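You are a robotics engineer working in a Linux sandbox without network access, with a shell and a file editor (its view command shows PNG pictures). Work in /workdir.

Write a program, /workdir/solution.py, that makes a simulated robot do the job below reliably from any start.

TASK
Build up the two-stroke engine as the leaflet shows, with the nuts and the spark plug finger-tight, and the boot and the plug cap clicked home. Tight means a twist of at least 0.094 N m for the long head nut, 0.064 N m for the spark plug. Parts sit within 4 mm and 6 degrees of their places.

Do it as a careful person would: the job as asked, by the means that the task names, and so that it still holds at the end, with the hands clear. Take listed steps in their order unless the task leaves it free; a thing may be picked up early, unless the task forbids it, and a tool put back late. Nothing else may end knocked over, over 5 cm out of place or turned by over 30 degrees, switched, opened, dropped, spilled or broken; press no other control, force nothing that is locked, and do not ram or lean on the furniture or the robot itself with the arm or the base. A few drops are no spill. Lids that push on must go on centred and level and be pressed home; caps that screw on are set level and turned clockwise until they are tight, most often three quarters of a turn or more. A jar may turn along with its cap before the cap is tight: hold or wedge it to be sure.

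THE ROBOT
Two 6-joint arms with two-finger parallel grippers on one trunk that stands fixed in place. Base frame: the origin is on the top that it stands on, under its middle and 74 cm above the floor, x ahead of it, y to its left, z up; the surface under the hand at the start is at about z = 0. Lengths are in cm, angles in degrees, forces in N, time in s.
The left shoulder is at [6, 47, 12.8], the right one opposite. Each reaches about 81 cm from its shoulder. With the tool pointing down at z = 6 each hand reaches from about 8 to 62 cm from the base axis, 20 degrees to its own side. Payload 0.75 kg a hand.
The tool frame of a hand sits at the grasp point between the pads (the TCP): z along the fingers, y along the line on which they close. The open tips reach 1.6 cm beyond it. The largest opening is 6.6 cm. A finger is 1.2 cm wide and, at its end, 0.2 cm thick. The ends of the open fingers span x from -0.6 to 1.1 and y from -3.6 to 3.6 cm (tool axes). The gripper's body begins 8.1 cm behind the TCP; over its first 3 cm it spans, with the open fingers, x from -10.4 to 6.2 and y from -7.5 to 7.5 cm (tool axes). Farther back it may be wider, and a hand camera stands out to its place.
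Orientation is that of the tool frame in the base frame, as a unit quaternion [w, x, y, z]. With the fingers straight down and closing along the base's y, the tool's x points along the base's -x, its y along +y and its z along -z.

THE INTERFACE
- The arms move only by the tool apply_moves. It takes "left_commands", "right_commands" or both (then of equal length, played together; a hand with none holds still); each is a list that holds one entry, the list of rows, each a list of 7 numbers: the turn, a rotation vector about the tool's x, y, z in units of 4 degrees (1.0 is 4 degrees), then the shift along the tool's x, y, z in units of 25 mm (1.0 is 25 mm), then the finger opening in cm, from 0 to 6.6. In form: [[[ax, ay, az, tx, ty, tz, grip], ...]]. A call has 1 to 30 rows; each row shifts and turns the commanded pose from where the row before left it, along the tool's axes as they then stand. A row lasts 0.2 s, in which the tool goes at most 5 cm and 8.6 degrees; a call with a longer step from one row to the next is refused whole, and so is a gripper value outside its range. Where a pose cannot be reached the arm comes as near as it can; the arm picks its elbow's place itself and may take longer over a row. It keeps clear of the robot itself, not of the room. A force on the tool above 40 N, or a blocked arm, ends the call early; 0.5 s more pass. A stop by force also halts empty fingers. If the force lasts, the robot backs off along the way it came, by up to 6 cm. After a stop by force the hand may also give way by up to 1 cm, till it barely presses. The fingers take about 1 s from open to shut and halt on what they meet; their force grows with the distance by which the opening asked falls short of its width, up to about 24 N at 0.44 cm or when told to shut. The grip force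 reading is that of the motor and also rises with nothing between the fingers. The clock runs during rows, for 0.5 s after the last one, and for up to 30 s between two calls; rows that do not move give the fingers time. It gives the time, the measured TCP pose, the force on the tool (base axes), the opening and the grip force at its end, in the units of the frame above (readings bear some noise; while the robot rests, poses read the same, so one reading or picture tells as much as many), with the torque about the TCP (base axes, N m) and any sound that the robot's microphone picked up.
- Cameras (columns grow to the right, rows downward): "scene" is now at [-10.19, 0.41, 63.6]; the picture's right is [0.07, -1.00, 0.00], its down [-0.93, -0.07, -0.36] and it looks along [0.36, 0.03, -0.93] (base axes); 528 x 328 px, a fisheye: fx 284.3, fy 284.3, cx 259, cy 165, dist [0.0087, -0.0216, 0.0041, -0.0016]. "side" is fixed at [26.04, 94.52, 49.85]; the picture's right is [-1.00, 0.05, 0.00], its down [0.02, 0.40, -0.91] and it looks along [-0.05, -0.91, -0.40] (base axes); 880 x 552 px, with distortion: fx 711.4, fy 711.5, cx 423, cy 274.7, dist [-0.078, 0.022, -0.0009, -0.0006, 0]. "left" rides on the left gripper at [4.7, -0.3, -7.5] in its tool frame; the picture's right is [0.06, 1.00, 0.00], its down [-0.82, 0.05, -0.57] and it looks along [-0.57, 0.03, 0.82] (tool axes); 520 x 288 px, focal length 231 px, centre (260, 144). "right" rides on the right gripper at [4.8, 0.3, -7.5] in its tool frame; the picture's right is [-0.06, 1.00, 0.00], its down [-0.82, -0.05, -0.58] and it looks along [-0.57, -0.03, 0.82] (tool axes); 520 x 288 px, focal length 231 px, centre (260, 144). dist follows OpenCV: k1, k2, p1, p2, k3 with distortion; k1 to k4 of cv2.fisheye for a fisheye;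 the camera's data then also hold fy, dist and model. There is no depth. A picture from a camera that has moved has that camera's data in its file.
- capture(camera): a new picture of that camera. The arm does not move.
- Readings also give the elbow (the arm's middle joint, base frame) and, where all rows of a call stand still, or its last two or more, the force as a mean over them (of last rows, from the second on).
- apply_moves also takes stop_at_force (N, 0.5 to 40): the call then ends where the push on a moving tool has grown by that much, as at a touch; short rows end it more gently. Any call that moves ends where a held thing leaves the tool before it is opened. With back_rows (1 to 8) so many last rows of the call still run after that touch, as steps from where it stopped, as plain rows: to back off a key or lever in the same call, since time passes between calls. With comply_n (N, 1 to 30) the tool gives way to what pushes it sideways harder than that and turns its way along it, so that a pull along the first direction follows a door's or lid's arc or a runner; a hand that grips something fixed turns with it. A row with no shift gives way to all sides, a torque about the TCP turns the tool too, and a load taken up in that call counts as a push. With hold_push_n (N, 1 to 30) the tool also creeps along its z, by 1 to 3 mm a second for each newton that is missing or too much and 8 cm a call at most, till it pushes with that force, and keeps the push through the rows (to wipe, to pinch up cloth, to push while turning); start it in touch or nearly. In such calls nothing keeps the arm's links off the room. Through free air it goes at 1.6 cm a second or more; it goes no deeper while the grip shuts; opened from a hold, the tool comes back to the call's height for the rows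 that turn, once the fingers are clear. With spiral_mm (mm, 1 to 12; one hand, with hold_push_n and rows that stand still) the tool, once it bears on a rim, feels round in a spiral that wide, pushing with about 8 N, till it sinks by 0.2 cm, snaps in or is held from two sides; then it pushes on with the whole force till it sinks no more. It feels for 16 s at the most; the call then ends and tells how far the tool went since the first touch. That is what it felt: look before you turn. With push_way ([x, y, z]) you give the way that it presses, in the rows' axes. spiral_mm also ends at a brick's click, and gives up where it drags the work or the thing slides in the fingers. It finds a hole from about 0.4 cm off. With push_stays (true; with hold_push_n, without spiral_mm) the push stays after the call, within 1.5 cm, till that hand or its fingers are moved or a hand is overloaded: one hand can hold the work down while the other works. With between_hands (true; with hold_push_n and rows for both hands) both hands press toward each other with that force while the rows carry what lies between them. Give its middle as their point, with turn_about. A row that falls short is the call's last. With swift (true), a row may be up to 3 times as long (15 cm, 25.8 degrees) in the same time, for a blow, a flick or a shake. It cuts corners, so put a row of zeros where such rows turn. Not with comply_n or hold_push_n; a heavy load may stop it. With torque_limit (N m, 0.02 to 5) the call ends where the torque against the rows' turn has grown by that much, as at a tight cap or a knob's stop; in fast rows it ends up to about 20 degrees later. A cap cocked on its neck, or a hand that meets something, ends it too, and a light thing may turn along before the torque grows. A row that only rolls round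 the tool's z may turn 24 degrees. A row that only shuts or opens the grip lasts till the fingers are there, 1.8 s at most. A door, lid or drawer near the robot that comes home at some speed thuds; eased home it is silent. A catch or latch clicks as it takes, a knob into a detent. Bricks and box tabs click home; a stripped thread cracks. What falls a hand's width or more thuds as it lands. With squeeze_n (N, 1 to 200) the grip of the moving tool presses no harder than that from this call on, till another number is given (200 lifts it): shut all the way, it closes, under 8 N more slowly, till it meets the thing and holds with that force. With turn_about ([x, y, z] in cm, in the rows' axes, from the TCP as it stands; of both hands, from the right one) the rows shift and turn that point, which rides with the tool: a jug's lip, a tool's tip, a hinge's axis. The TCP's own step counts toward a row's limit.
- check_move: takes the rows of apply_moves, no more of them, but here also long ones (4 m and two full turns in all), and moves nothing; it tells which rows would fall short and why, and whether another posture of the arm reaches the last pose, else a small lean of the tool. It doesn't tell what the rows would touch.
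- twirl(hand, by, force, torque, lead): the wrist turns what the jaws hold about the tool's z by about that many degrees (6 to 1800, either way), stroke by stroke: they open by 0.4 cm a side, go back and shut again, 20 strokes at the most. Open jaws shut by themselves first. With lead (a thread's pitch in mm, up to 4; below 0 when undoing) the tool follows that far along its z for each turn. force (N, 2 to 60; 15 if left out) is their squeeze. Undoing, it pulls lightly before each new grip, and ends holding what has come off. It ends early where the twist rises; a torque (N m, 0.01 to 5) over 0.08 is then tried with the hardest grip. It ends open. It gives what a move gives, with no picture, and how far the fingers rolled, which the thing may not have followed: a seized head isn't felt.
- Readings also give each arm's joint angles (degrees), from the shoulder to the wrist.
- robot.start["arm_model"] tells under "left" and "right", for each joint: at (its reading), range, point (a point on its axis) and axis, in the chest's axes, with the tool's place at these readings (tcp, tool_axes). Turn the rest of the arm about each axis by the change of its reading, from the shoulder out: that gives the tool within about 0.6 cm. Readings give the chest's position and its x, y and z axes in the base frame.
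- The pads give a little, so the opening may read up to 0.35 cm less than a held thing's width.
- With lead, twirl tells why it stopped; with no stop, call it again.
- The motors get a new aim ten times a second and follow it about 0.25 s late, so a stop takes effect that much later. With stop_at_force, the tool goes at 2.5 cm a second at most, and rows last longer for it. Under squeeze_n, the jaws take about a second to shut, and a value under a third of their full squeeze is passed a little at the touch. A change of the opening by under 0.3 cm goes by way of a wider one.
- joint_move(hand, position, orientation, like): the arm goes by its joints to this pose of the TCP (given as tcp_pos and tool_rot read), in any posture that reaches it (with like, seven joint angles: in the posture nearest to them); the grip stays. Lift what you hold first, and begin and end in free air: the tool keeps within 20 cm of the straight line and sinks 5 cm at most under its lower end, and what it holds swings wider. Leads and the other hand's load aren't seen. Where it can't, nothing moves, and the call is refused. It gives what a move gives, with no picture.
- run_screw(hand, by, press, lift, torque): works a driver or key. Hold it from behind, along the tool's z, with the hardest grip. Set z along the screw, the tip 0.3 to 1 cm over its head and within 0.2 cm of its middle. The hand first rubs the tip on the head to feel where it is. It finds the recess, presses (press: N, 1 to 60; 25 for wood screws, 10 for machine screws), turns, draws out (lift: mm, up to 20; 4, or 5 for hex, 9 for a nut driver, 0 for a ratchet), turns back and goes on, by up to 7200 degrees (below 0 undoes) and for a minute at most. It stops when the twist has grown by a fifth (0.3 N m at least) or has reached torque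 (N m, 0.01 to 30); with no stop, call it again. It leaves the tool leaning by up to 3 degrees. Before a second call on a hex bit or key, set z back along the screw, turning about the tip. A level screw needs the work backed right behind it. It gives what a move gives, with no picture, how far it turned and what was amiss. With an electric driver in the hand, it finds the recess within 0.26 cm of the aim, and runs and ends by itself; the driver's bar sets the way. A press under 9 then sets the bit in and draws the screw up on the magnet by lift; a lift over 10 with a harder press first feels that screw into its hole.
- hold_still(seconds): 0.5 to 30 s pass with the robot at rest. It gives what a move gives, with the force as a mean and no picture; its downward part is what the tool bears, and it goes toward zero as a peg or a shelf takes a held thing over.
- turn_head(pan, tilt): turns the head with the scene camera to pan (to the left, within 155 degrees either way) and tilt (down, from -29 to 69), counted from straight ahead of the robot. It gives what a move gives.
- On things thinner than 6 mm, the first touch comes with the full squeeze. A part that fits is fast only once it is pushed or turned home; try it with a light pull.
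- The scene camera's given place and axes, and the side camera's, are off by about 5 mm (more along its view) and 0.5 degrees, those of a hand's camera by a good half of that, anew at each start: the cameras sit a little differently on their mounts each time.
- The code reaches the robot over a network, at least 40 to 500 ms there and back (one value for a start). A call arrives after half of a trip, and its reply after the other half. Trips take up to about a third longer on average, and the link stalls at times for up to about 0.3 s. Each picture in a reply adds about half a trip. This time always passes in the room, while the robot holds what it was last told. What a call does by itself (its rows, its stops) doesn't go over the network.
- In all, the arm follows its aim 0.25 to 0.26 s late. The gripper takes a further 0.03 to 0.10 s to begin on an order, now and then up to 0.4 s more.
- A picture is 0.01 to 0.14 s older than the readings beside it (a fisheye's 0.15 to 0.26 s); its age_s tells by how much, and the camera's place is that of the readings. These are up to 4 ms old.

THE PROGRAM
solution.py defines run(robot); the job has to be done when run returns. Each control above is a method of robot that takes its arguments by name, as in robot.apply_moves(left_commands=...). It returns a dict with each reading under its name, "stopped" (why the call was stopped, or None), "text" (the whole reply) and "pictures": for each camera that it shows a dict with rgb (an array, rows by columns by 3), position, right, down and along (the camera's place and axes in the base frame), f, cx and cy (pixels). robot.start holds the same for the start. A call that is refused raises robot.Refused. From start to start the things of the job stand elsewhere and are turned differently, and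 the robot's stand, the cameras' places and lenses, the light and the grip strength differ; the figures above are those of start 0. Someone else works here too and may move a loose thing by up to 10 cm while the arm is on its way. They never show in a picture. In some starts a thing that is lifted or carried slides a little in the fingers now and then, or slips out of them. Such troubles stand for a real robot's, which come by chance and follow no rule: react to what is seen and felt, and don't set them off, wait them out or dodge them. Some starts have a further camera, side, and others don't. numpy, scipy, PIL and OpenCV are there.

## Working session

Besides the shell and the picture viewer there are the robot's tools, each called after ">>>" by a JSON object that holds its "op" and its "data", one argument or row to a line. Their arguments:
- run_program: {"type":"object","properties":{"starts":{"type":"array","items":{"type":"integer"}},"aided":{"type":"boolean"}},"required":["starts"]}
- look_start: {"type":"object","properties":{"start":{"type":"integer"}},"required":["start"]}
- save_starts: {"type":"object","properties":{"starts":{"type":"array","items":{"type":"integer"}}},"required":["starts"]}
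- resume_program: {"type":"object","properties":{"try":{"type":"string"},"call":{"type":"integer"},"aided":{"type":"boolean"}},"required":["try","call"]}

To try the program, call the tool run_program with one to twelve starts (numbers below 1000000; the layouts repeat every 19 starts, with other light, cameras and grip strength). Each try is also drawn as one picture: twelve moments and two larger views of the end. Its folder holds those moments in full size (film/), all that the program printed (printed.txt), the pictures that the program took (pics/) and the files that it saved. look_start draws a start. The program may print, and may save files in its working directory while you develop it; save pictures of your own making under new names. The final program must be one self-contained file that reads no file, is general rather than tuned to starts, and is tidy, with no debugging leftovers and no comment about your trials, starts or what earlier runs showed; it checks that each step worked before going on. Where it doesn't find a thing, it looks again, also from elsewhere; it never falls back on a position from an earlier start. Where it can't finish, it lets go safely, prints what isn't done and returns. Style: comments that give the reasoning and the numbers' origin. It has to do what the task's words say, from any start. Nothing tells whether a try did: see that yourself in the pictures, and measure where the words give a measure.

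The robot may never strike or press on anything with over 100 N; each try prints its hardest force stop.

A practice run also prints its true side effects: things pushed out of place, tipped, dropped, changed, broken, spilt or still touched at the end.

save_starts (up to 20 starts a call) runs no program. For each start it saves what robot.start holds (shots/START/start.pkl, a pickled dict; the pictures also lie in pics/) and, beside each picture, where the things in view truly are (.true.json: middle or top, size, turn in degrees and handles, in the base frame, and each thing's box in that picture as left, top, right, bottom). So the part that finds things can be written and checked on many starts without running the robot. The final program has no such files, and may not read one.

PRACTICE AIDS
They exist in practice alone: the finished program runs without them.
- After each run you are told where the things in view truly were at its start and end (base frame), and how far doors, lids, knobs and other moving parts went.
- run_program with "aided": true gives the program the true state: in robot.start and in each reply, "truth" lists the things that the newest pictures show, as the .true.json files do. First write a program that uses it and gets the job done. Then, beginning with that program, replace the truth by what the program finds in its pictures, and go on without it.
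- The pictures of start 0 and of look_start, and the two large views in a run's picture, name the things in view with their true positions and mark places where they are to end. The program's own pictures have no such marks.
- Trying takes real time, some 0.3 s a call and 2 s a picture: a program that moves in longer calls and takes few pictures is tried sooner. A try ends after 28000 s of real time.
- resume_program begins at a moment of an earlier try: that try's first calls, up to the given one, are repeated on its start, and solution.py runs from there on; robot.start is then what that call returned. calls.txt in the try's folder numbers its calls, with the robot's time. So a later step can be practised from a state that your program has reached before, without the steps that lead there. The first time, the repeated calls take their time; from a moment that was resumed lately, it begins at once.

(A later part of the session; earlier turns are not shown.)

```bash
cd /workdir; for s in 60 67; do echo "#### $s"; grep -v "stock [^r]\|seed [^r]" runs/016_start$s/log.txt | cut -c1-200 | head -42; done
```

```text
#### 60
[46 101s] seed reed block [21.14 17.74 2.36] tilt 0 5 fill 0.98 score 0.62 False
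[60 149s] checkpoint stock
[60 149s] stock reed block [21.14 17.74 2.36] 0
[60 149s] ===== reed block (0, 0) real 330 ('MB', 238, 238)
[60 149s] plan reed block left [0.85] lean 25 final True [6.6 5.64] 
[63 169s] make_out reed block 0.85 [21.07 17.72 2.32] [([20.6, 17.6, 2.4], 160.0, 0)]
[65 172s] make_out reed block 0.84 [21.06 17.72 2.31] [([20.6, 17.6, 2.4], 160.0, 0)]
[68 177s] width 4.28 32.7 of 4.34 [-0.03 -0.03 -0.09 -0.55 0.29 -0.09]
[70 180s] in hand 0.81 [21.1 17.76 7.23] 2.3 [([20.7, 17.7, 7.3], 160.0, 0)] w 4.28
[70 180s] plan reed block left [1.21] lean 25 final True [0. 5.58] 
[73 191s] in hand 0.79 [34.87 5.13 12.59] 0.5 [([34.4, 4.9, 12.8], 89.0, 2)] w 4.28
[75 194s] in hand 0.79 [35.05 4.84 11.61] 0.2 [([34.6, 4.6, 11.8], 90.0, 2)] w 4.28
[76 196s] aim 0 [-0.06 0.07 -0.02 0.33 0.18 0.05]
[77 197s] lower 2.0 0 [-0.01 0.09 2.1 0.86 0.44 -0.08]
[78 199s] lower 0.4 0 [ 0.05 0.02 0.45 0.06 0.01 -0.03]
[79 201s] lower 0.2 0 [-0.03 0.03 0.25 0.03 0.1 -0.11]
[83 205s]  jumped reed block 0.83 0.89 [-0.04 -0.12 0.48 0.22 0.08 -0.44]
[83 205s] make_out reed block 0.89 [35. 4.99 8.09] [([34.5, 4.9, 8.7], 90.0, 0)]
[83 205s] seated [ 0.01 -0.04 -0.51] 0.2 [([34.5, 4.9, 8.7], 90.0, 0)]
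[83 205s] MISHAP Trouble('it does not sit right') ['build_in', 'check_seated']
[85 209s] plan reed block left [2.41] lean 25 final True [6.6 5.64] 
[87 212s] make_out reed block 0.87 [35.01 4.98 8.06] [([34.5, 4.9, 8.7], 90.0, 0)]
[89 214s] make_out reed block 0.86 [35. 4.98 8.09] [([34.5, 4.9, 8.7], 90.0, 0)]
[92 220s] width 4.78 33.3 of 4.34 [ 0.02 0.06 0.01 -0. 0.08 0.08]
[92 220s] MISHAP Trouble('the jaws closed to 4.78 cm') ['build_in', 'fetch', 'pick']
[95 226s] plan reed block left [2.37] lean 25 final True [6.6 5.64] 
[97 228s] make_out reed block 0.86 [35. 4.97 8.08] [([34.5, 4.9, 8.7], 90.0, 0)]
[99 231s] make_out reed block 0.87 [35. 4.97 8.09] [([34.5, 4.9, 8.7], 90.0, 0)]
[102 236s] width 4.78 33.1 of 4.34 [ 0.03 0.03 0.07 -0.16 -0.01 0.26]
[102 236s] MISHAP Trouble('the jaws closed to 4.78 cm') ['build_in', 'fetch', 'pick']
[105 241s] plan reed block left [1.91] lean 25 final True [6.6 5.64] 
[107 243s] make_out reed block 0.86 [35. 4.97 8.09] [([34.5, 4.9, 8.7], 90.0, 0)]
[109 246s] make_out reed block 0.86 [35. 4.97 8.1 ] [([34.5, 4.9, 8.7], 90.0, 0)]
[112 252s] width 4.79 33.6 of 4.34 [ 0.01 0.03 -0.08 -0.16 0.02 0.14]
[112 252s] MISHAP Trouble('the jaws closed to 4.79 cm') ['build_in', 'fetch', 'pick']
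[115 257s] plan reed block left [3.29] lean 35 final True [6.6 5.64] 
[117 260s]  jumped reed block 0.69 0.84 [-0.02 -0.06 0.07 -1.32 -0.29 0.01]
[117 260s] make_out reed block 0.84 [35.01 4.86 8.03] [([34.5, 4.9, 8.7], 90.0, 0)]
[119 263s]  jumped reed block 0.77 0.87 [-0. 0.03 -0.16 1.12 0.26 -0.04]
[119 263s] make_out reed block 0.87 [35.03 4.93 8.19] [([34.5, 4.9, 8.7], 90.0, 0)]
[122 269s] width 4.78 33.2 of 4.34 [ 0.04 -0.06 0.06 -0.53 -0.12 0.2 ]
[122 269s] MISHAP Trouble('the jaws closed to 4.78 cm') ['build_in', 'fetch', 'pick']
#### 67
[46 122s] seed reed block [20.29 16.1 2.74] tilt 48 4 fill 0.85 score 0.54 False
[62 184s] seed reed block [20.22 16.16 2.64] tilt 49 5 fill 0.87 score 0.61 True
[62 184s] checkpoint stock
[62 184s] stock reed block [20.22 16.16 2.64] 49
[62 184s] ===== reed block (0, 0) real 359 ('MB', 241, 241)
[62 184s] plan reed block left [0.92] lean 25 final True [6.6 5.64] 
[66 211s] make_out reed block 0.69 [20.26 16.18 2.65] [([20.3, 16.5, 2.6], -159.0, 49)]
[68 216s] make_out reed block 0.65 [20.24 16.18 2.66] [([20.3, 16.5, 2.6], -159.0, 49)]
[71 223s] width 4.31 33.3 of 4.34 [ 0.02 -0.01 -0.04 -0.51 0.1 -0.19]
[73 226s] in hand 0.68 [20.24 16.21 7.6 ] 49.9 [([20.4, 16.6, 7.6], -160.0, 49)] w 4.29
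[73 226s] plan reed block left [1.22] lean 25 final True [0. 5.59] 
[75 235s] in hand 0.77 [29.34 9.52 12.71] 0.5 [([29.4, 9.9, 12.7], -90.0, 2)] w 4.29
[77 238s] in hand 0.78 [29.39 9.55 11.68] 0.2 [([29.5, 9.9, 11.6], -90.0, 2)] w 4.29
[78 242s] aim 0 [-0.05 0.05 0. 0.43 0.1 -0.14]
[79 244s] lower 2.0 0 [ 0.09 -0.06 1.99 0.86 0.47 0.11]
[80 246s] lower 0.29 0 [ 0.15 -0.1 0.33 -0.12 -0.02 0.15]
[84 253s]  jumped reed block 0.8 0.87 [-0.08 -0.18 0.46 -0.09 -0.18 -0.04]
[84 253s] make_out reed block 0.87 [29.47 9.48 8.09] [([29.6, 9.9, 8.7], -90.0, 0)]
[84 253s] seated [ 0.08 -0.08 -0.49] 0.2 [([29.6, 9.9, 8.7], -90.0, 0)]
[84 253s] MISHAP Trouble('it does not sit right') ['build_in', 'check_seated']
[86 258s] plan reed block left [2.49] lean 30 final True [6.6 5.64] 
[88 261s] make_out reed block 0.79 [29.47 9.46 8.1 ] [([29.6, 9.9, 8.7], -90.0, 0)]
[90 265s] make_out reed block 0.81 [29.48 9.47 8.12] [([29.6, 9.9, 8.7], -90.0, 0)]
[94 274s] width 4.8 33.1 of 4.34 [ 0.08 0.07 -0.06 -0.11 -0.11 0.1 ]
[94 274s] MISHAP Trouble('the jaws closed to 4.8 cm') ['build_in', 'fetch', 'pick']
[97 280s] plan reed block left [2.76] lean 35 final True [6.6 5.64] 
[99 282s]  jumped reed block 0.7 0.81 [ 0.13 0. -0.02 -1.35 1.55 0.24]
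[99 282s] make_out reed block 0.81 [29.42 9.42 8.15] [([29.6, 9.9, 8.7], -90.0, 0)]
[101 286s]  jumped reed block 0.82 0.87 [-0.14 -0.03 -0.08 1.56 -1.62 -0.15]
[101 286s] make_out reed block 0.87 [29.5 9.46 8.22] [([29.6, 9.9, 8.7], -90.0, 0)]
[105 296s] width 4.79 33.0 of 4.34 [ 0.1 -0.02 -0.01 -0.18 -0.51 0.28]
[105 296s] MISHAP Trouble('the jaws closed to 4.79 cm') ['build_in', 'fetch', 'pick']
[108 303s] plan reed block left [2.38] lean 20 final True [6.6 5.64] 
[110 305s] make_out reed block 0.79 [29.5 9.47 8.22] [([29.6, 9.9, 8.7], -90.0, 0)]
[112 309s] make_out reed block 0.82 [29.5 9.48 8.19] [([29.6, 9.9, 8.7], -90.0, 0)]
[115 317s] width 4.79 32.4 of 4.34 [ 0.11 0.04 0.02 -0.34 -0.19 0.28]
[115 317s] MISHAP Trouble('the jaws closed to 4.79 cm') ['build_in', 'fetch', 'pick']
[118 323s] plan reed block left [2.57] lean 35 final True [6.6 5.64] 
[120 326s]  jumped reed block 0.72 0.82 [-0.18 -0.33 -0.14 3.75 -2.2 -0.62]
[120 326s] make_out reed block 0.82 [29.6 9.32 8.32] [([29.6, 9.9, 8.7], -90.0, 0)]
[122 330s] make_out reed block 0.83 [29.6 9.35 8.37] [([29.6, 9.9, 8.7], -90.0, 0)]
[125 337s] width 4.79 33.1 of 4.34 [ 0.16 0.09 -0.09 -0.17 0.01 0.37]
```

```bash
cd /workdir; wc -l src/*.py; ls runs | tail -30
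```

```text
   249 src/a_geometry.py
   219 src/b_vision.py
   154 src/c_things.py
    96 src/d_belief.py
   237 src/e_arm.py
   277 src/f_scene.py
   118 src/g_finding.py
   299 src/h_parts.py
   304 src/i_hands.py
   217 src/j_mating.py
    88 src/k_run.py
  2258 total
015_start38
015_start39
015_start40
015_start41
015_start44
015_start45
015_start48
015_start49
015_start51
015_start52
015_start54
015_start55
016_start57
016_start58
016_start59
016_start60
016_start61
016_start64
016_start67
016_start70
016_start72
016_start73
016_start74
016_start75
m_0
m_1
m_10
m_13
m_3
m_5
```

```bash
cd /workdir; cat src/a_geometry.py src/b_vision.py
```

```text
import contextlib
import functools
import itertools
import re
from collections import Counter
from dataclasses import dataclass

import cv2
import numpy as np
from scipy.spatial import ConvexHull, cKDTree
from scipy.spatial.transform import Rotation


class Trouble(Exception):
    """A step did not work."""


# ======================================================================================
# Poses. A pose is a 4 x 4 matrix; lengths are in cm and angles in degrees throughout.
# ======================================================================================

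X, Y, Z = np.eye(3)


def length(v):
    return np.sqrt(np.einsum("...i,...i", v, v))


def unit(v):
    return v / np.maximum(length(v), 1e-12)[..., None]


def turn(rotvec):
    """The rotation matrix of a rotation vector in degrees."""
    return cv2.Rodrigues(np.radians(np.asarray(rotvec, float)))[0]


def rotvec(R):
    return np.degrees(Rotation.from_matrix(R[:3, :3]).as_rotvec())


def pose(p=(0, 0, 0), R=None):
    T = np.eye(4)
    T[:3, 3] = p
    if R is not None:
        T[:3, :3] = R
    return T


def inv(T):
    return pose(-T[:3, :3].T @ T[:3, 3], T[:3, :3].T)


def place(T, points):
    return np.asarray(points, float) @ T[:3, :3].T + T[:3, 3]


def nudged(T, d):
    """T shifted by d[:3] and turned about its own origin by d[3:], both in the outer axes."""
    return pose(T[:3, 3] + d[:3], turn(d[3:]) @ T[:3, :3])


def raised(T, height):
    return pose(height * Z) @ T


def spun(T, degrees):
    """T turned about its own z."""
    return T @ pose(R=turn(degrees * Z))


def bearing(v):
    """The direction of a vector seen from above, counter-clockwise from x."""
    return np.degrees(np.arctan2(v[1], v[0]))


def offset(T, T0):
    """The d for which nudged(T0, d) is T."""
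    return np.r_[T[:3, 3] - T0[:3, 3], rotvec(T[:3, :3] @ T0[:3, :3].T)]


def angle(a, b):
    return np.degrees(np.arccos(np.clip(unit(a) @ unit(b), -1, 1)))


def swing(a, b):
    """The shortest rotation that takes the direction a to b."""
    return turn(unit(np.cross(a, b) + 1e-9 * X) * angle(a, b))


# ======================================================================================
# Shapes. Every thing is a set of convex solids, some with bores along the thing's z.
# ======================================================================================

def thinned(points, spacing):
    """The first of the points in each cube of that size."""
    return points[np.sort(np.unique(np.floor(points / spacing), axis=0, return_index=True)[1])]


def through_box(low, high, eye, rays):
    """The numbers of the rays whose lines pass through a box."""
    inverse_rays = 1 / (np.ascontiguousarray(rays.T) + 1e-12)
    a, b = (low - eye)[:, None] * inverse_rays, (high - eye)[:, None] * inverse_rays
    return np.nonzero(np.minimum(a, b).max(0) <= np.maximum(a, b).min(0))[0]


class Solid:
    """The convex hull of some points. bores are (x, y, radius); paint names the colour."""

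    def __init__(self, points, paint, bores=(), edged=True):
        self.hull = hull = ConvexHull(points)
        self.points = np.asarray(points, float)[hull.vertices]
        self.paint, self.bores, self.edged = paint, bores, edged
        self.planes = np.unique(hull.equations.round(5), axis=0)
        self.low, self.high = self.points.min(0), self.points.max(0)

    def edges(self, step):
        """Rows of point, direction, the two faces' normals and length along every edge."""
        hull, rows = self.hull, []
        for i, j in itertools.product(range(len(hull.simplices)), range(3)):
            other = hull.neighbors[i, j]
            n1, n2 = hull.equations[i, :3], hull.equations[other, :3]
            if other < i or n1 @ n2 > 0.9999:
                continue
            a, b = hull.points[np.delete(hull.simplices[i], j)]
            count = int(np.ceil(length(b - a) / step))
            rows += [[*(a + (b - a) * (k + 0.5) / count), *unit(b - a), *n1, *n2, length(b - a) / count] for k in range(count)]
        for x, y, r in self.bores:
            count = max(16, int(2 * np.pi * r / step))
            for (z, n), a in itertools.product(((self.low[2], -1), (self.high[2], 1)),
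                                               np.arange(count) * 2 * np.pi / count):
                c, s = np.cos(a), np.sin(a)
                rows.append([x + r * c, y + r * s, z, -s, c, 0, 0, 0, n, -c, -s, 0, 2 * np.pi * r / count])
        return np.array(rows)

    @functools.cache
    def skin(self, spacing):
        """Points all over the surface, at most about spacing apart, corners first."""
        points = [self.points]
        for corners in self.hull.points[self.hull.simplices]:
            a, b, c = corners[np.argsort(-length(corners[[1, 2, 0]] - corners[[2, 0, 1]]))]
            u, v = np.meshgrid(*(np.linspace(0, 1, 2 + int(2 * length(p - a) / spacing)) for p in (b, c)))
            u, v = u[u + v < 1.001], v[u + v < 1.001]
            points.append(a + np.outer(u, b - a) + np.outer(v, c - a))
        return thinned(np.vstack(points), spacing)

    def entry(self, eye, rays):
        """How far along each ray, in units of its length, it enters the solid (inf: never)."""
        near, result = through_box(self.low, self.high, eye, rays), np.full(len(rays), np.inf)
        if not len(near):
            return result
        with np.errstate(divide="ignore", invalid="ignore"):
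            slope = rays[near] @ self.planes[:, :3].T
            t = -(self.planes[:, :3] @ eye + self.planes[:, 3]) / slope
        enter = np.where(slope < 0, t, 0).max(1)
        leave = np.where(slope >= 0, t, np.inf).min(1)
        for x, y, r in self.bores:
            o, d = eye[:2] - (x, y), rays[near, :2]
            a, b = (d * d).sum(1) + 1e-12, d @ o
            root = np.sqrt(np.maximum(b * b - a * (o @ o - r * r), 0))
            enter = np.where((enter > (-b - root) / a) & (enter < (root - b) / a), (root - b) / a, enter)
        result[near] = np.where(enter < leave, enter, np.inf)
        return result


def ring(r, sides=24, x=0, y=0, phase=0):
    a = np.arange(sides) * 2 * np.pi / sides + np.radians(phase)
    return np.c_[x + r * np.cos(a), y + r * np.sin(a)]


def prism(outline, z0, z1, paint, **more):
    return Solid([(x, y, z) for x, y in outline for z in (z0, z1)], paint, **more)


def box(x0, x1, y0, y1, z0, z1, paint, **more):
    return prism([(x0, y0), (x1, y0), (x1, y1), (x0, y1)], z0, z1, paint, **more)


def plate(width, length, corner, z0, z1, paint, **more):
    """A plate about the z axis, width along x and length along y, with round corners."""
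    arc = ring(corner, 20)[:6] + (width / 2 - corner, length / 2 - corner)
    return prism([p * s for p in arc for s in ((1, 1), (1, -1), (-1, 1), (-1, -1))], z0, z1, paint, **more)


def lathe(profile, paint, at=(0, 0), sides=24, axis=2, phase=0, **more):
    """A turned solid from (radius, height) pairs; with axis 0 it lies along x, at (y, z)."""
    points = np.array([(x, y, h) for r, h in profile for x, y in ring(r, sides, *at, phase)])
    return Solid(points if axis == 2 else points[:, [2, 0, 1]], paint, **more)


def rod(r, h0, h1, paint, at=(0, 0), **more):
    return lathe([(r, h0), (r, h1)], paint, at, **more)


class Shape:
    """Solids in one frame, with their edges sampled every step cm."""

    def __init__(self, solids, step=0.25):
        self.solids = solids
        parts = [s.edges(step) if s.edged else np.zeros((0, 13)) for s in solids]
        rows = np.vstack(parts)
        self.owner = np.repeat(np.arange(len(parts)), [len(p) for p in parts])
        self.edge, self.tangent, self.n1, self.n2 = (rows[:, i:i + 3] for i in (0, 3, 6, 9))
        self.length = rows[:, 12]
        # Faces that meet at over 37 degrees show a crease; flatter edges show only as an outline.
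        self.crease = (self.n1 * self.n2).sum(1) < 0.8
        self.points = np.vstack([s.points for s in solids])
        self.low, self.high = self.points.min(0), self.points.max(0)
        self.middle, self.radius = (self.low + self.high) / 2, length(self.high - self.low) / 2

    @functools.cache
    def skin(self, spacing):
        return thinned(np.vstack([s.skin(spacing) for s in self.solids]), spacing)

    @functools.cache
    def faces(self):
        """For each face on which the shape can lie still: its outward normal, and by how many
        degrees the shape may be tipped before it falls over."""
        volumes = [s.hull.volume for s in self.solids]
        mass = np.average([(s.low + s.high) / 2 for s in self.solids], 0, volumes)
        planes, faces = np.unique(ConvexHull(self.points).equations.round(4), axis=0), []
        for *normal, d in planes:
            height = -(mass @ normal + d)
            inward = -(planes[:, :3] @ (mass + height * np.array(normal)) + planes[:, 3])
            slant = length(np.cross(planes[:, :3], normal))
            tip = np.degrees(np.arctan2((inward[slant > 0.01] / slant[slant > 0.01]).min(), height))
            faces += [(unit(np.array(normal)), tip)] * bool(tip > 0)
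        return sorted(faces, key=lambda face: -face[1])

    def tree(self):
        return cKDTree(self.skin(0.3))

    def holds(self, point):
        return any((s.planes[:, :3] @ point + s.planes[:, 3]).max() < 0.3 for s in self.solids)

    def facing(self, eye):
        """The numbers of the edge samples that can show from eye (in the shape's frame)."""
        a, b = ((eye - self.edge) * self.n1).sum(1) > 0, ((eye - self.edge) * self.n2).sum(1) > 0
        return np.nonzero((a != b) | (self.crease & a))[0]

    def entry(self, eye, rays):
        """The distance to the first solid on each ray, and that solid's number."""
        depth, which = np.full(len(rays), np.inf), np.zeros(len(rays), int)
        near = through_box(self.low, self.high, eye, rays)
        if len(near):
            each = np.array([s.entry(eye, rays[near]) for s in self.solids])
            depth[near], which[near] = each.min(0), each.argmin(0)
        return depth, which


# ======================================================================================
# Fitting shapes to pictures by their edges.
# ======================================================================================

def sample(image, uv):
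    """Bilinear values of a float32 image at uv (any leading shape); 0 outside it."""
    flat = uv.reshape(-1, 2).astype(np.float32)
    rows = -(-len(flat) // 1024)
    grid = np.resize(flat, (rows, 1024, 2))
    values = cv2.remap(image, grid, None, cv2.INTER_LINEAR)
    return values.reshape(rows * 1024, -1)[:len(flat)].reshape(*uv.shape[:-1], -1)


@functools.lru_cache(5)
def edge_maps(view):
    """A view's two gradients, and its grain by blur. They are big, so only the last few are kept."""
    # The root lifts the dark parts' edges; dividing by the mean takes out the exposure.
    tone = np.sqrt(view.rgb.astype(np.float32) + 6)
    smooth = cv2.GaussianBlur(tone * (10 / tone.mean()), (0, 0), 0.6)
    gx, gy = (cv2.Scharr(smooth, -1, *d, scale=1 / 32) for d in ((1, 0), (0, 1)))
    # The grain is each pixel's edge direction as a doubled angle, of length 1 at a strong edge.
    # Summed along a model's edges it rewards agreement and comes to nothing on mere clutter.
    xx, xy, yy = (np.einsum("...i,...i", a, b) / 3 for a, b in ((gx, gx), (gx, gy), (gy, gy)))
    return gx, gy, {0: np.dstack([xx - yy, 2 * xy]) / (xx + yy + 0.25 ** 2)[..., None]}


class View:
    """One picture, with its lens and its camera's pose T."""

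    def __init__(self, picture):
        self.rgb = picture["rgb"]
        self.size = np.array(self.rgb.shape[1::-1])
        self.f = np.array([picture["f"], picture.get("fy", picture["f"])])
        self.centre = np.array([picture["cx"], picture["cy"]]) - 0.5
        self.fisheye = picture["dist"] if picture.get("model") == "fisheye" else None
        u, _, vt = np.linalg.svd(np.array([picture["right"], picture["down"], picture["along"]]).T)
        self.T = pose(picture["position"], u @ vt)
        self.on_bench, self.fingers, self.scores = None, [], {}    # filled in when it is studied

    def pixels(self, x, y, z):
        if self.fisheye is None:
            scale = 1 / np.maximum(z, 0.01)
        else:
            r = np.hypot(x, y) + 1e-9
            a = np.arctan2(r, z)
            scale = a * np.polyval([*self.fisheye[::-1], 1], a * a) / r
        return [c * scale * float(f) + float(centre) for c, f, centre in zip((x, y), self.f, self.centre)]

    def project(self, Q):
        """Pixels of points given in the camera's frame."""
        return np.stack(self.pixels(Q[..., 0], Q[..., 1], Q[..., 2]), -1)

    def rays(self, uv):
        """Unit rays through pixels, in the camera's frame."""
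        n = (np.asarray(uv, float) - self.centre) / self.f
        if self.fisheye is not None:
            r = np.maximum(np.linalg.norm(n, axis=-1, keepdims=True), 1e-9)
            a = r
            for _ in range(5):
                a = r / np.polyval([*self.fisheye[::-1], 1], a * a)
            n = n / r * np.tan(np.minimum(a, 1.5))
        return unit(np.concatenate([n, np.ones_like(n[..., :1])], -1))

    def inside(self, uv, border=2):
        return ((uv > border) & (uv < self.size - 1 - border)).all(-1)

    def cover(self, shape, T):
        """The pixels that a shape covers, given its pose in the camera's frame."""
        mask = np.zeros(self.size[::-1], np.uint8)
        for solid in shape.solids:
            Q = place(T, solid.points)
            if self.fisheye is not None or Q[:, 2].min() < 1:
                Q = place(T, solid.skin(1.5))
            if Q[:, 2].max() > 1:
                cv2.fillConvexPoly(mask, cv2.convexHull(np.int32(8 * self.project(Q[Q[:, 2] > 1]))), 1, shift=3)
        return mask

    def agreement(self, u, v, du, dv, blur=0):
        """How well the picture's edges at u, v run in the directions du, dv, from -1 to 1."""
        grain = edge_maps(self)[2]
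        if blur not in grain:
            grain[blur] = cv2.GaussianBlur(grain[0], (0, 0), blur)
        e = cv2.remap(grain[blur], u.astype(np.float32), v.astype(np.float32), cv2.INTER_LINEAR)
        return (e[..., 0] * (dv * dv - du * du) - e[..., 1] * 2 * du * dv) / (du * du + dv * dv + 1e-9)

    def nearest_edges(self, uv, normal, reach):
        """Along each normal, the offset in pixels to the likeliest edge within reach, and its weight."""
        t = np.arange(-np.ceil(reach * 2 + 1), np.ceil(reach * 2 + 1) + 1) / 2
        at = uv[:, None] + normal[:, None] * t[:, None]
        gx, gy = (sample(gradient, at) for gradient in edge_maps(self)[:2])
        nx, ny = normal[:, None, :1], normal[:, None, 1:]
        across = np.sqrt(((gx * nx + gy * ny) ** 2).mean(2))
        along = np.sqrt(((gy * nx - gx * ny) ** 2).mean(2))
        before, here, after = across[:, :-2], across[:, 1:-1], across[:, 2:]
        clean = np.maximum(here - 1.5 * along[:, 1:-1], 0)
        merit = (here > before) * (here >= after) * clean / (clean + 0.5) * np.exp(-(t[1:-1] / reach) ** 2)
        best = np.arange(len(uv)), merit.argmax(1)
        peak = 0.25 * (before - after)[best] / np.minimum((before + after - 2 * here)[best], -1e-6)
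        weight = (merit[best] > 0) * clean[best] ** 2 / (clean[best] ** 2 + 0.2 ** 2)
        return t[1:-1][best[1]] + np.clip(peak, -0.5, 0.5), weight


class Outline:
    """The edges of a shape that show in a view, given its pose T and those of the things that
    may hide it (pairs of shape and pose), all in the camera's frame."""

    def __init__(self, view, shape, T, others=(), limit=1500):
        self.view = view
        eye = inv(T)[:3, 3]
        k = shape.facing(eye)
        k = k[shape.length[k] > 0]
        Q = place(T, shape.edge[k])
        k = k[(Q[:, 2] > 1) & view.inside(view.project(Q))]
        sparse = max(1, len(k) // (3 * limit))
        k = k[::sparse]
        # An edge counts as hidden by what lies over 0.6 mm in front of it.
        rays = shape.edge[k] - eye
        k = k[shape.entry(eye, rays)[0] > 1 - 0.06 / length(rays)]
        for other, To in others:
            back = inv(To)
            rays = place(T, shape.edge[k]) @ back[:3, :3].T
            k = k[other.entry(back[:3, 3], rays)[0] > 1 - 0.15 / length(rays)]
        stride = 1 + len(k) // limit
        self.index = k = k[::stride]
        self.points, self.tangent = shape.edge[k], shape.tangent[k]
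        # Each sample's weight is the number of pixels of edge that it stands for.
        self.weight = self.seen(T)[3] * shape.length[k] * stride * sparse

    def seen(self, T):
        """Points in the camera's frame, pixels, normals and pixels per cm."""
        Q = place(T, self.points)
        uv = self.view.project(Q)
        d = (self.view.project(Q + 0.01 * self.tangent @ T[:3, :3].T) - uv) / 0.01
        return Q, uv, unit(d[:, ::-1] * (1, -1)), length(d)

    def score(self, T, blur=0):
        """The share of the outline that the picture bears out at the pose or poses T."""
        if not len(self.points):
            return np.zeros(T.shape[:-2])
        rows = np.float32(T.reshape(-1, 4, 4).transpose(1, 0, 2)[:3])
        (u, v), (u1, v1) = (self.view.pixels(*(rows @ np.float32(np.vstack([p.T, np.ones(len(p))]))))
                            for p in (self.points, self.points + 0.05 * self.tangent))
        shares = self.view.agreement(u, v, u1 - u, v1 - v, blur) @ self.weight / (self.weight.sum() + 10)
        return shares.reshape(T.shape[:-2])

    def misfit(self, T, reach):
        """Offsets to the picture's edges, their weights, and their change with a nudge of T."""
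        if not len(self.points):
            return np.zeros(0), np.zeros(0), np.zeros((0, 6))
        Q, uv, normal, _ = self.seen(T)
        gap, weight = self.view.nearest_edges(uv, normal, reach)
        by_shift = np.stack([((self.view.project(Q + 1e-3 * a) - uv) * normal).sum(1) / 1e-3 for a in np.eye(3)], 1)
        by_turn = np.radians(np.cross(Q - T[:3, 3], by_shift))
        # Neighbouring pixels err together: 6 px of edge count as one measure, good to 0.5 px.
        return gap, weight * self.weight / (6 * 0.5 ** 2), np.hstack([by_shift, by_turn])


class Outlines:
    """The outlines of one shape in several views; here the poses are in the base frame."""

    def __init__(self, views, shape, T, others, limit):
        self.each = []
        for view in views:
            C = inv(view.T)
            self.each.append((C, Outline(view, shape, C @ T, view.fingers + [(s, C @ To) for s, To in others], limit)))
        self.shares = np.sqrt([outline.weight.sum() + 1e-6 for _, outline in self.each])

    def score(self, T, blur=0):
        return np.average([outline.score(C @ T, blur) for C, outline in self.each], 0, self.shares)

    def misfit(self, T, reach):
        gaps, weights, changes = zip(*(outline.misfit(C @ T, reach) for C, outline in self.each))
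        changes = [J @ np.kron(np.eye(2), C[:3, :3]) for J, (C, _) in zip(changes, self.each)]
        return np.concatenate(gaps), np.concatenate(weights), np.vstack(changes)


def refine(outline, T, d, information, reaches):
    """Robust least squares for the nudge d that lays T's outline on the picture's edges, when
    it is believed beforehand to be zero with that information. Returns d and its information."""
    for reach in reaches:
        gap, weight, J = outline.misfit(nudged(T, d), reach)
        step = np.zeros(6)
        for _ in range(4):
            w = weight / (1 + ((gap - J @ step) / (0.35 * reach)) ** 2) ** 2
            H = information + J.T @ (J * w[:, None])
            step = np.linalg.solve(H, J.T @ (w * gap) - information @ d)
        d = d + step
    return d, H


def slight(T, T0):
    """offset(T, T0) for poses that hardly differ."""
    D = T[:3, :3] @ T0[:3, :3].T
    return np.r_[T[:3, 3] - T0[:3, 3], np.degrees([D[2, 1], D[0, 2], D[1, 0]])]


def many_nudged(T, d):
    out = np.tile(T, (len(d), 1, 1))
    out[:, :3, :3] = Rotation.from_rotvec(d[:, 3:], degrees=True).as_matrix() @ T[:3, :3]
    out[:, :3, 3] += d[:, :3]
    return out


def search(score, covariance, count=1200, keep=4, blurs=(3, 2, 1.2, 0.7)):
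    """The best few of many random nudges, bred over rounds on ever sharper edge maps.
    score(nudges, blur) rates them; they are drawn from the given covariance."""
    rng = np.random.default_rng(0)
    root = np.linalg.cholesky(covariance + 1e-10 * np.eye(len(covariance)))
    z = 1.2 * rng.normal(size=(count, len(root)))
    z[0] = 0
    for i, blur in enumerate(blurs):
        merit = score(z @ root.T, blur)
        order = np.argsort(-merit * np.exp(-0.015 * (z * z).sum(1)))
        if i == len(blurs) - 1:
            return z[order[:keep]] @ root.T
        best = z[order[:count // 40]]
        z = np.vstack([best, np.repeat(best, 20, 0) + 0.45 * 0.55 ** i * rng.normal(size=(20 * len(best), len(root)))])
```

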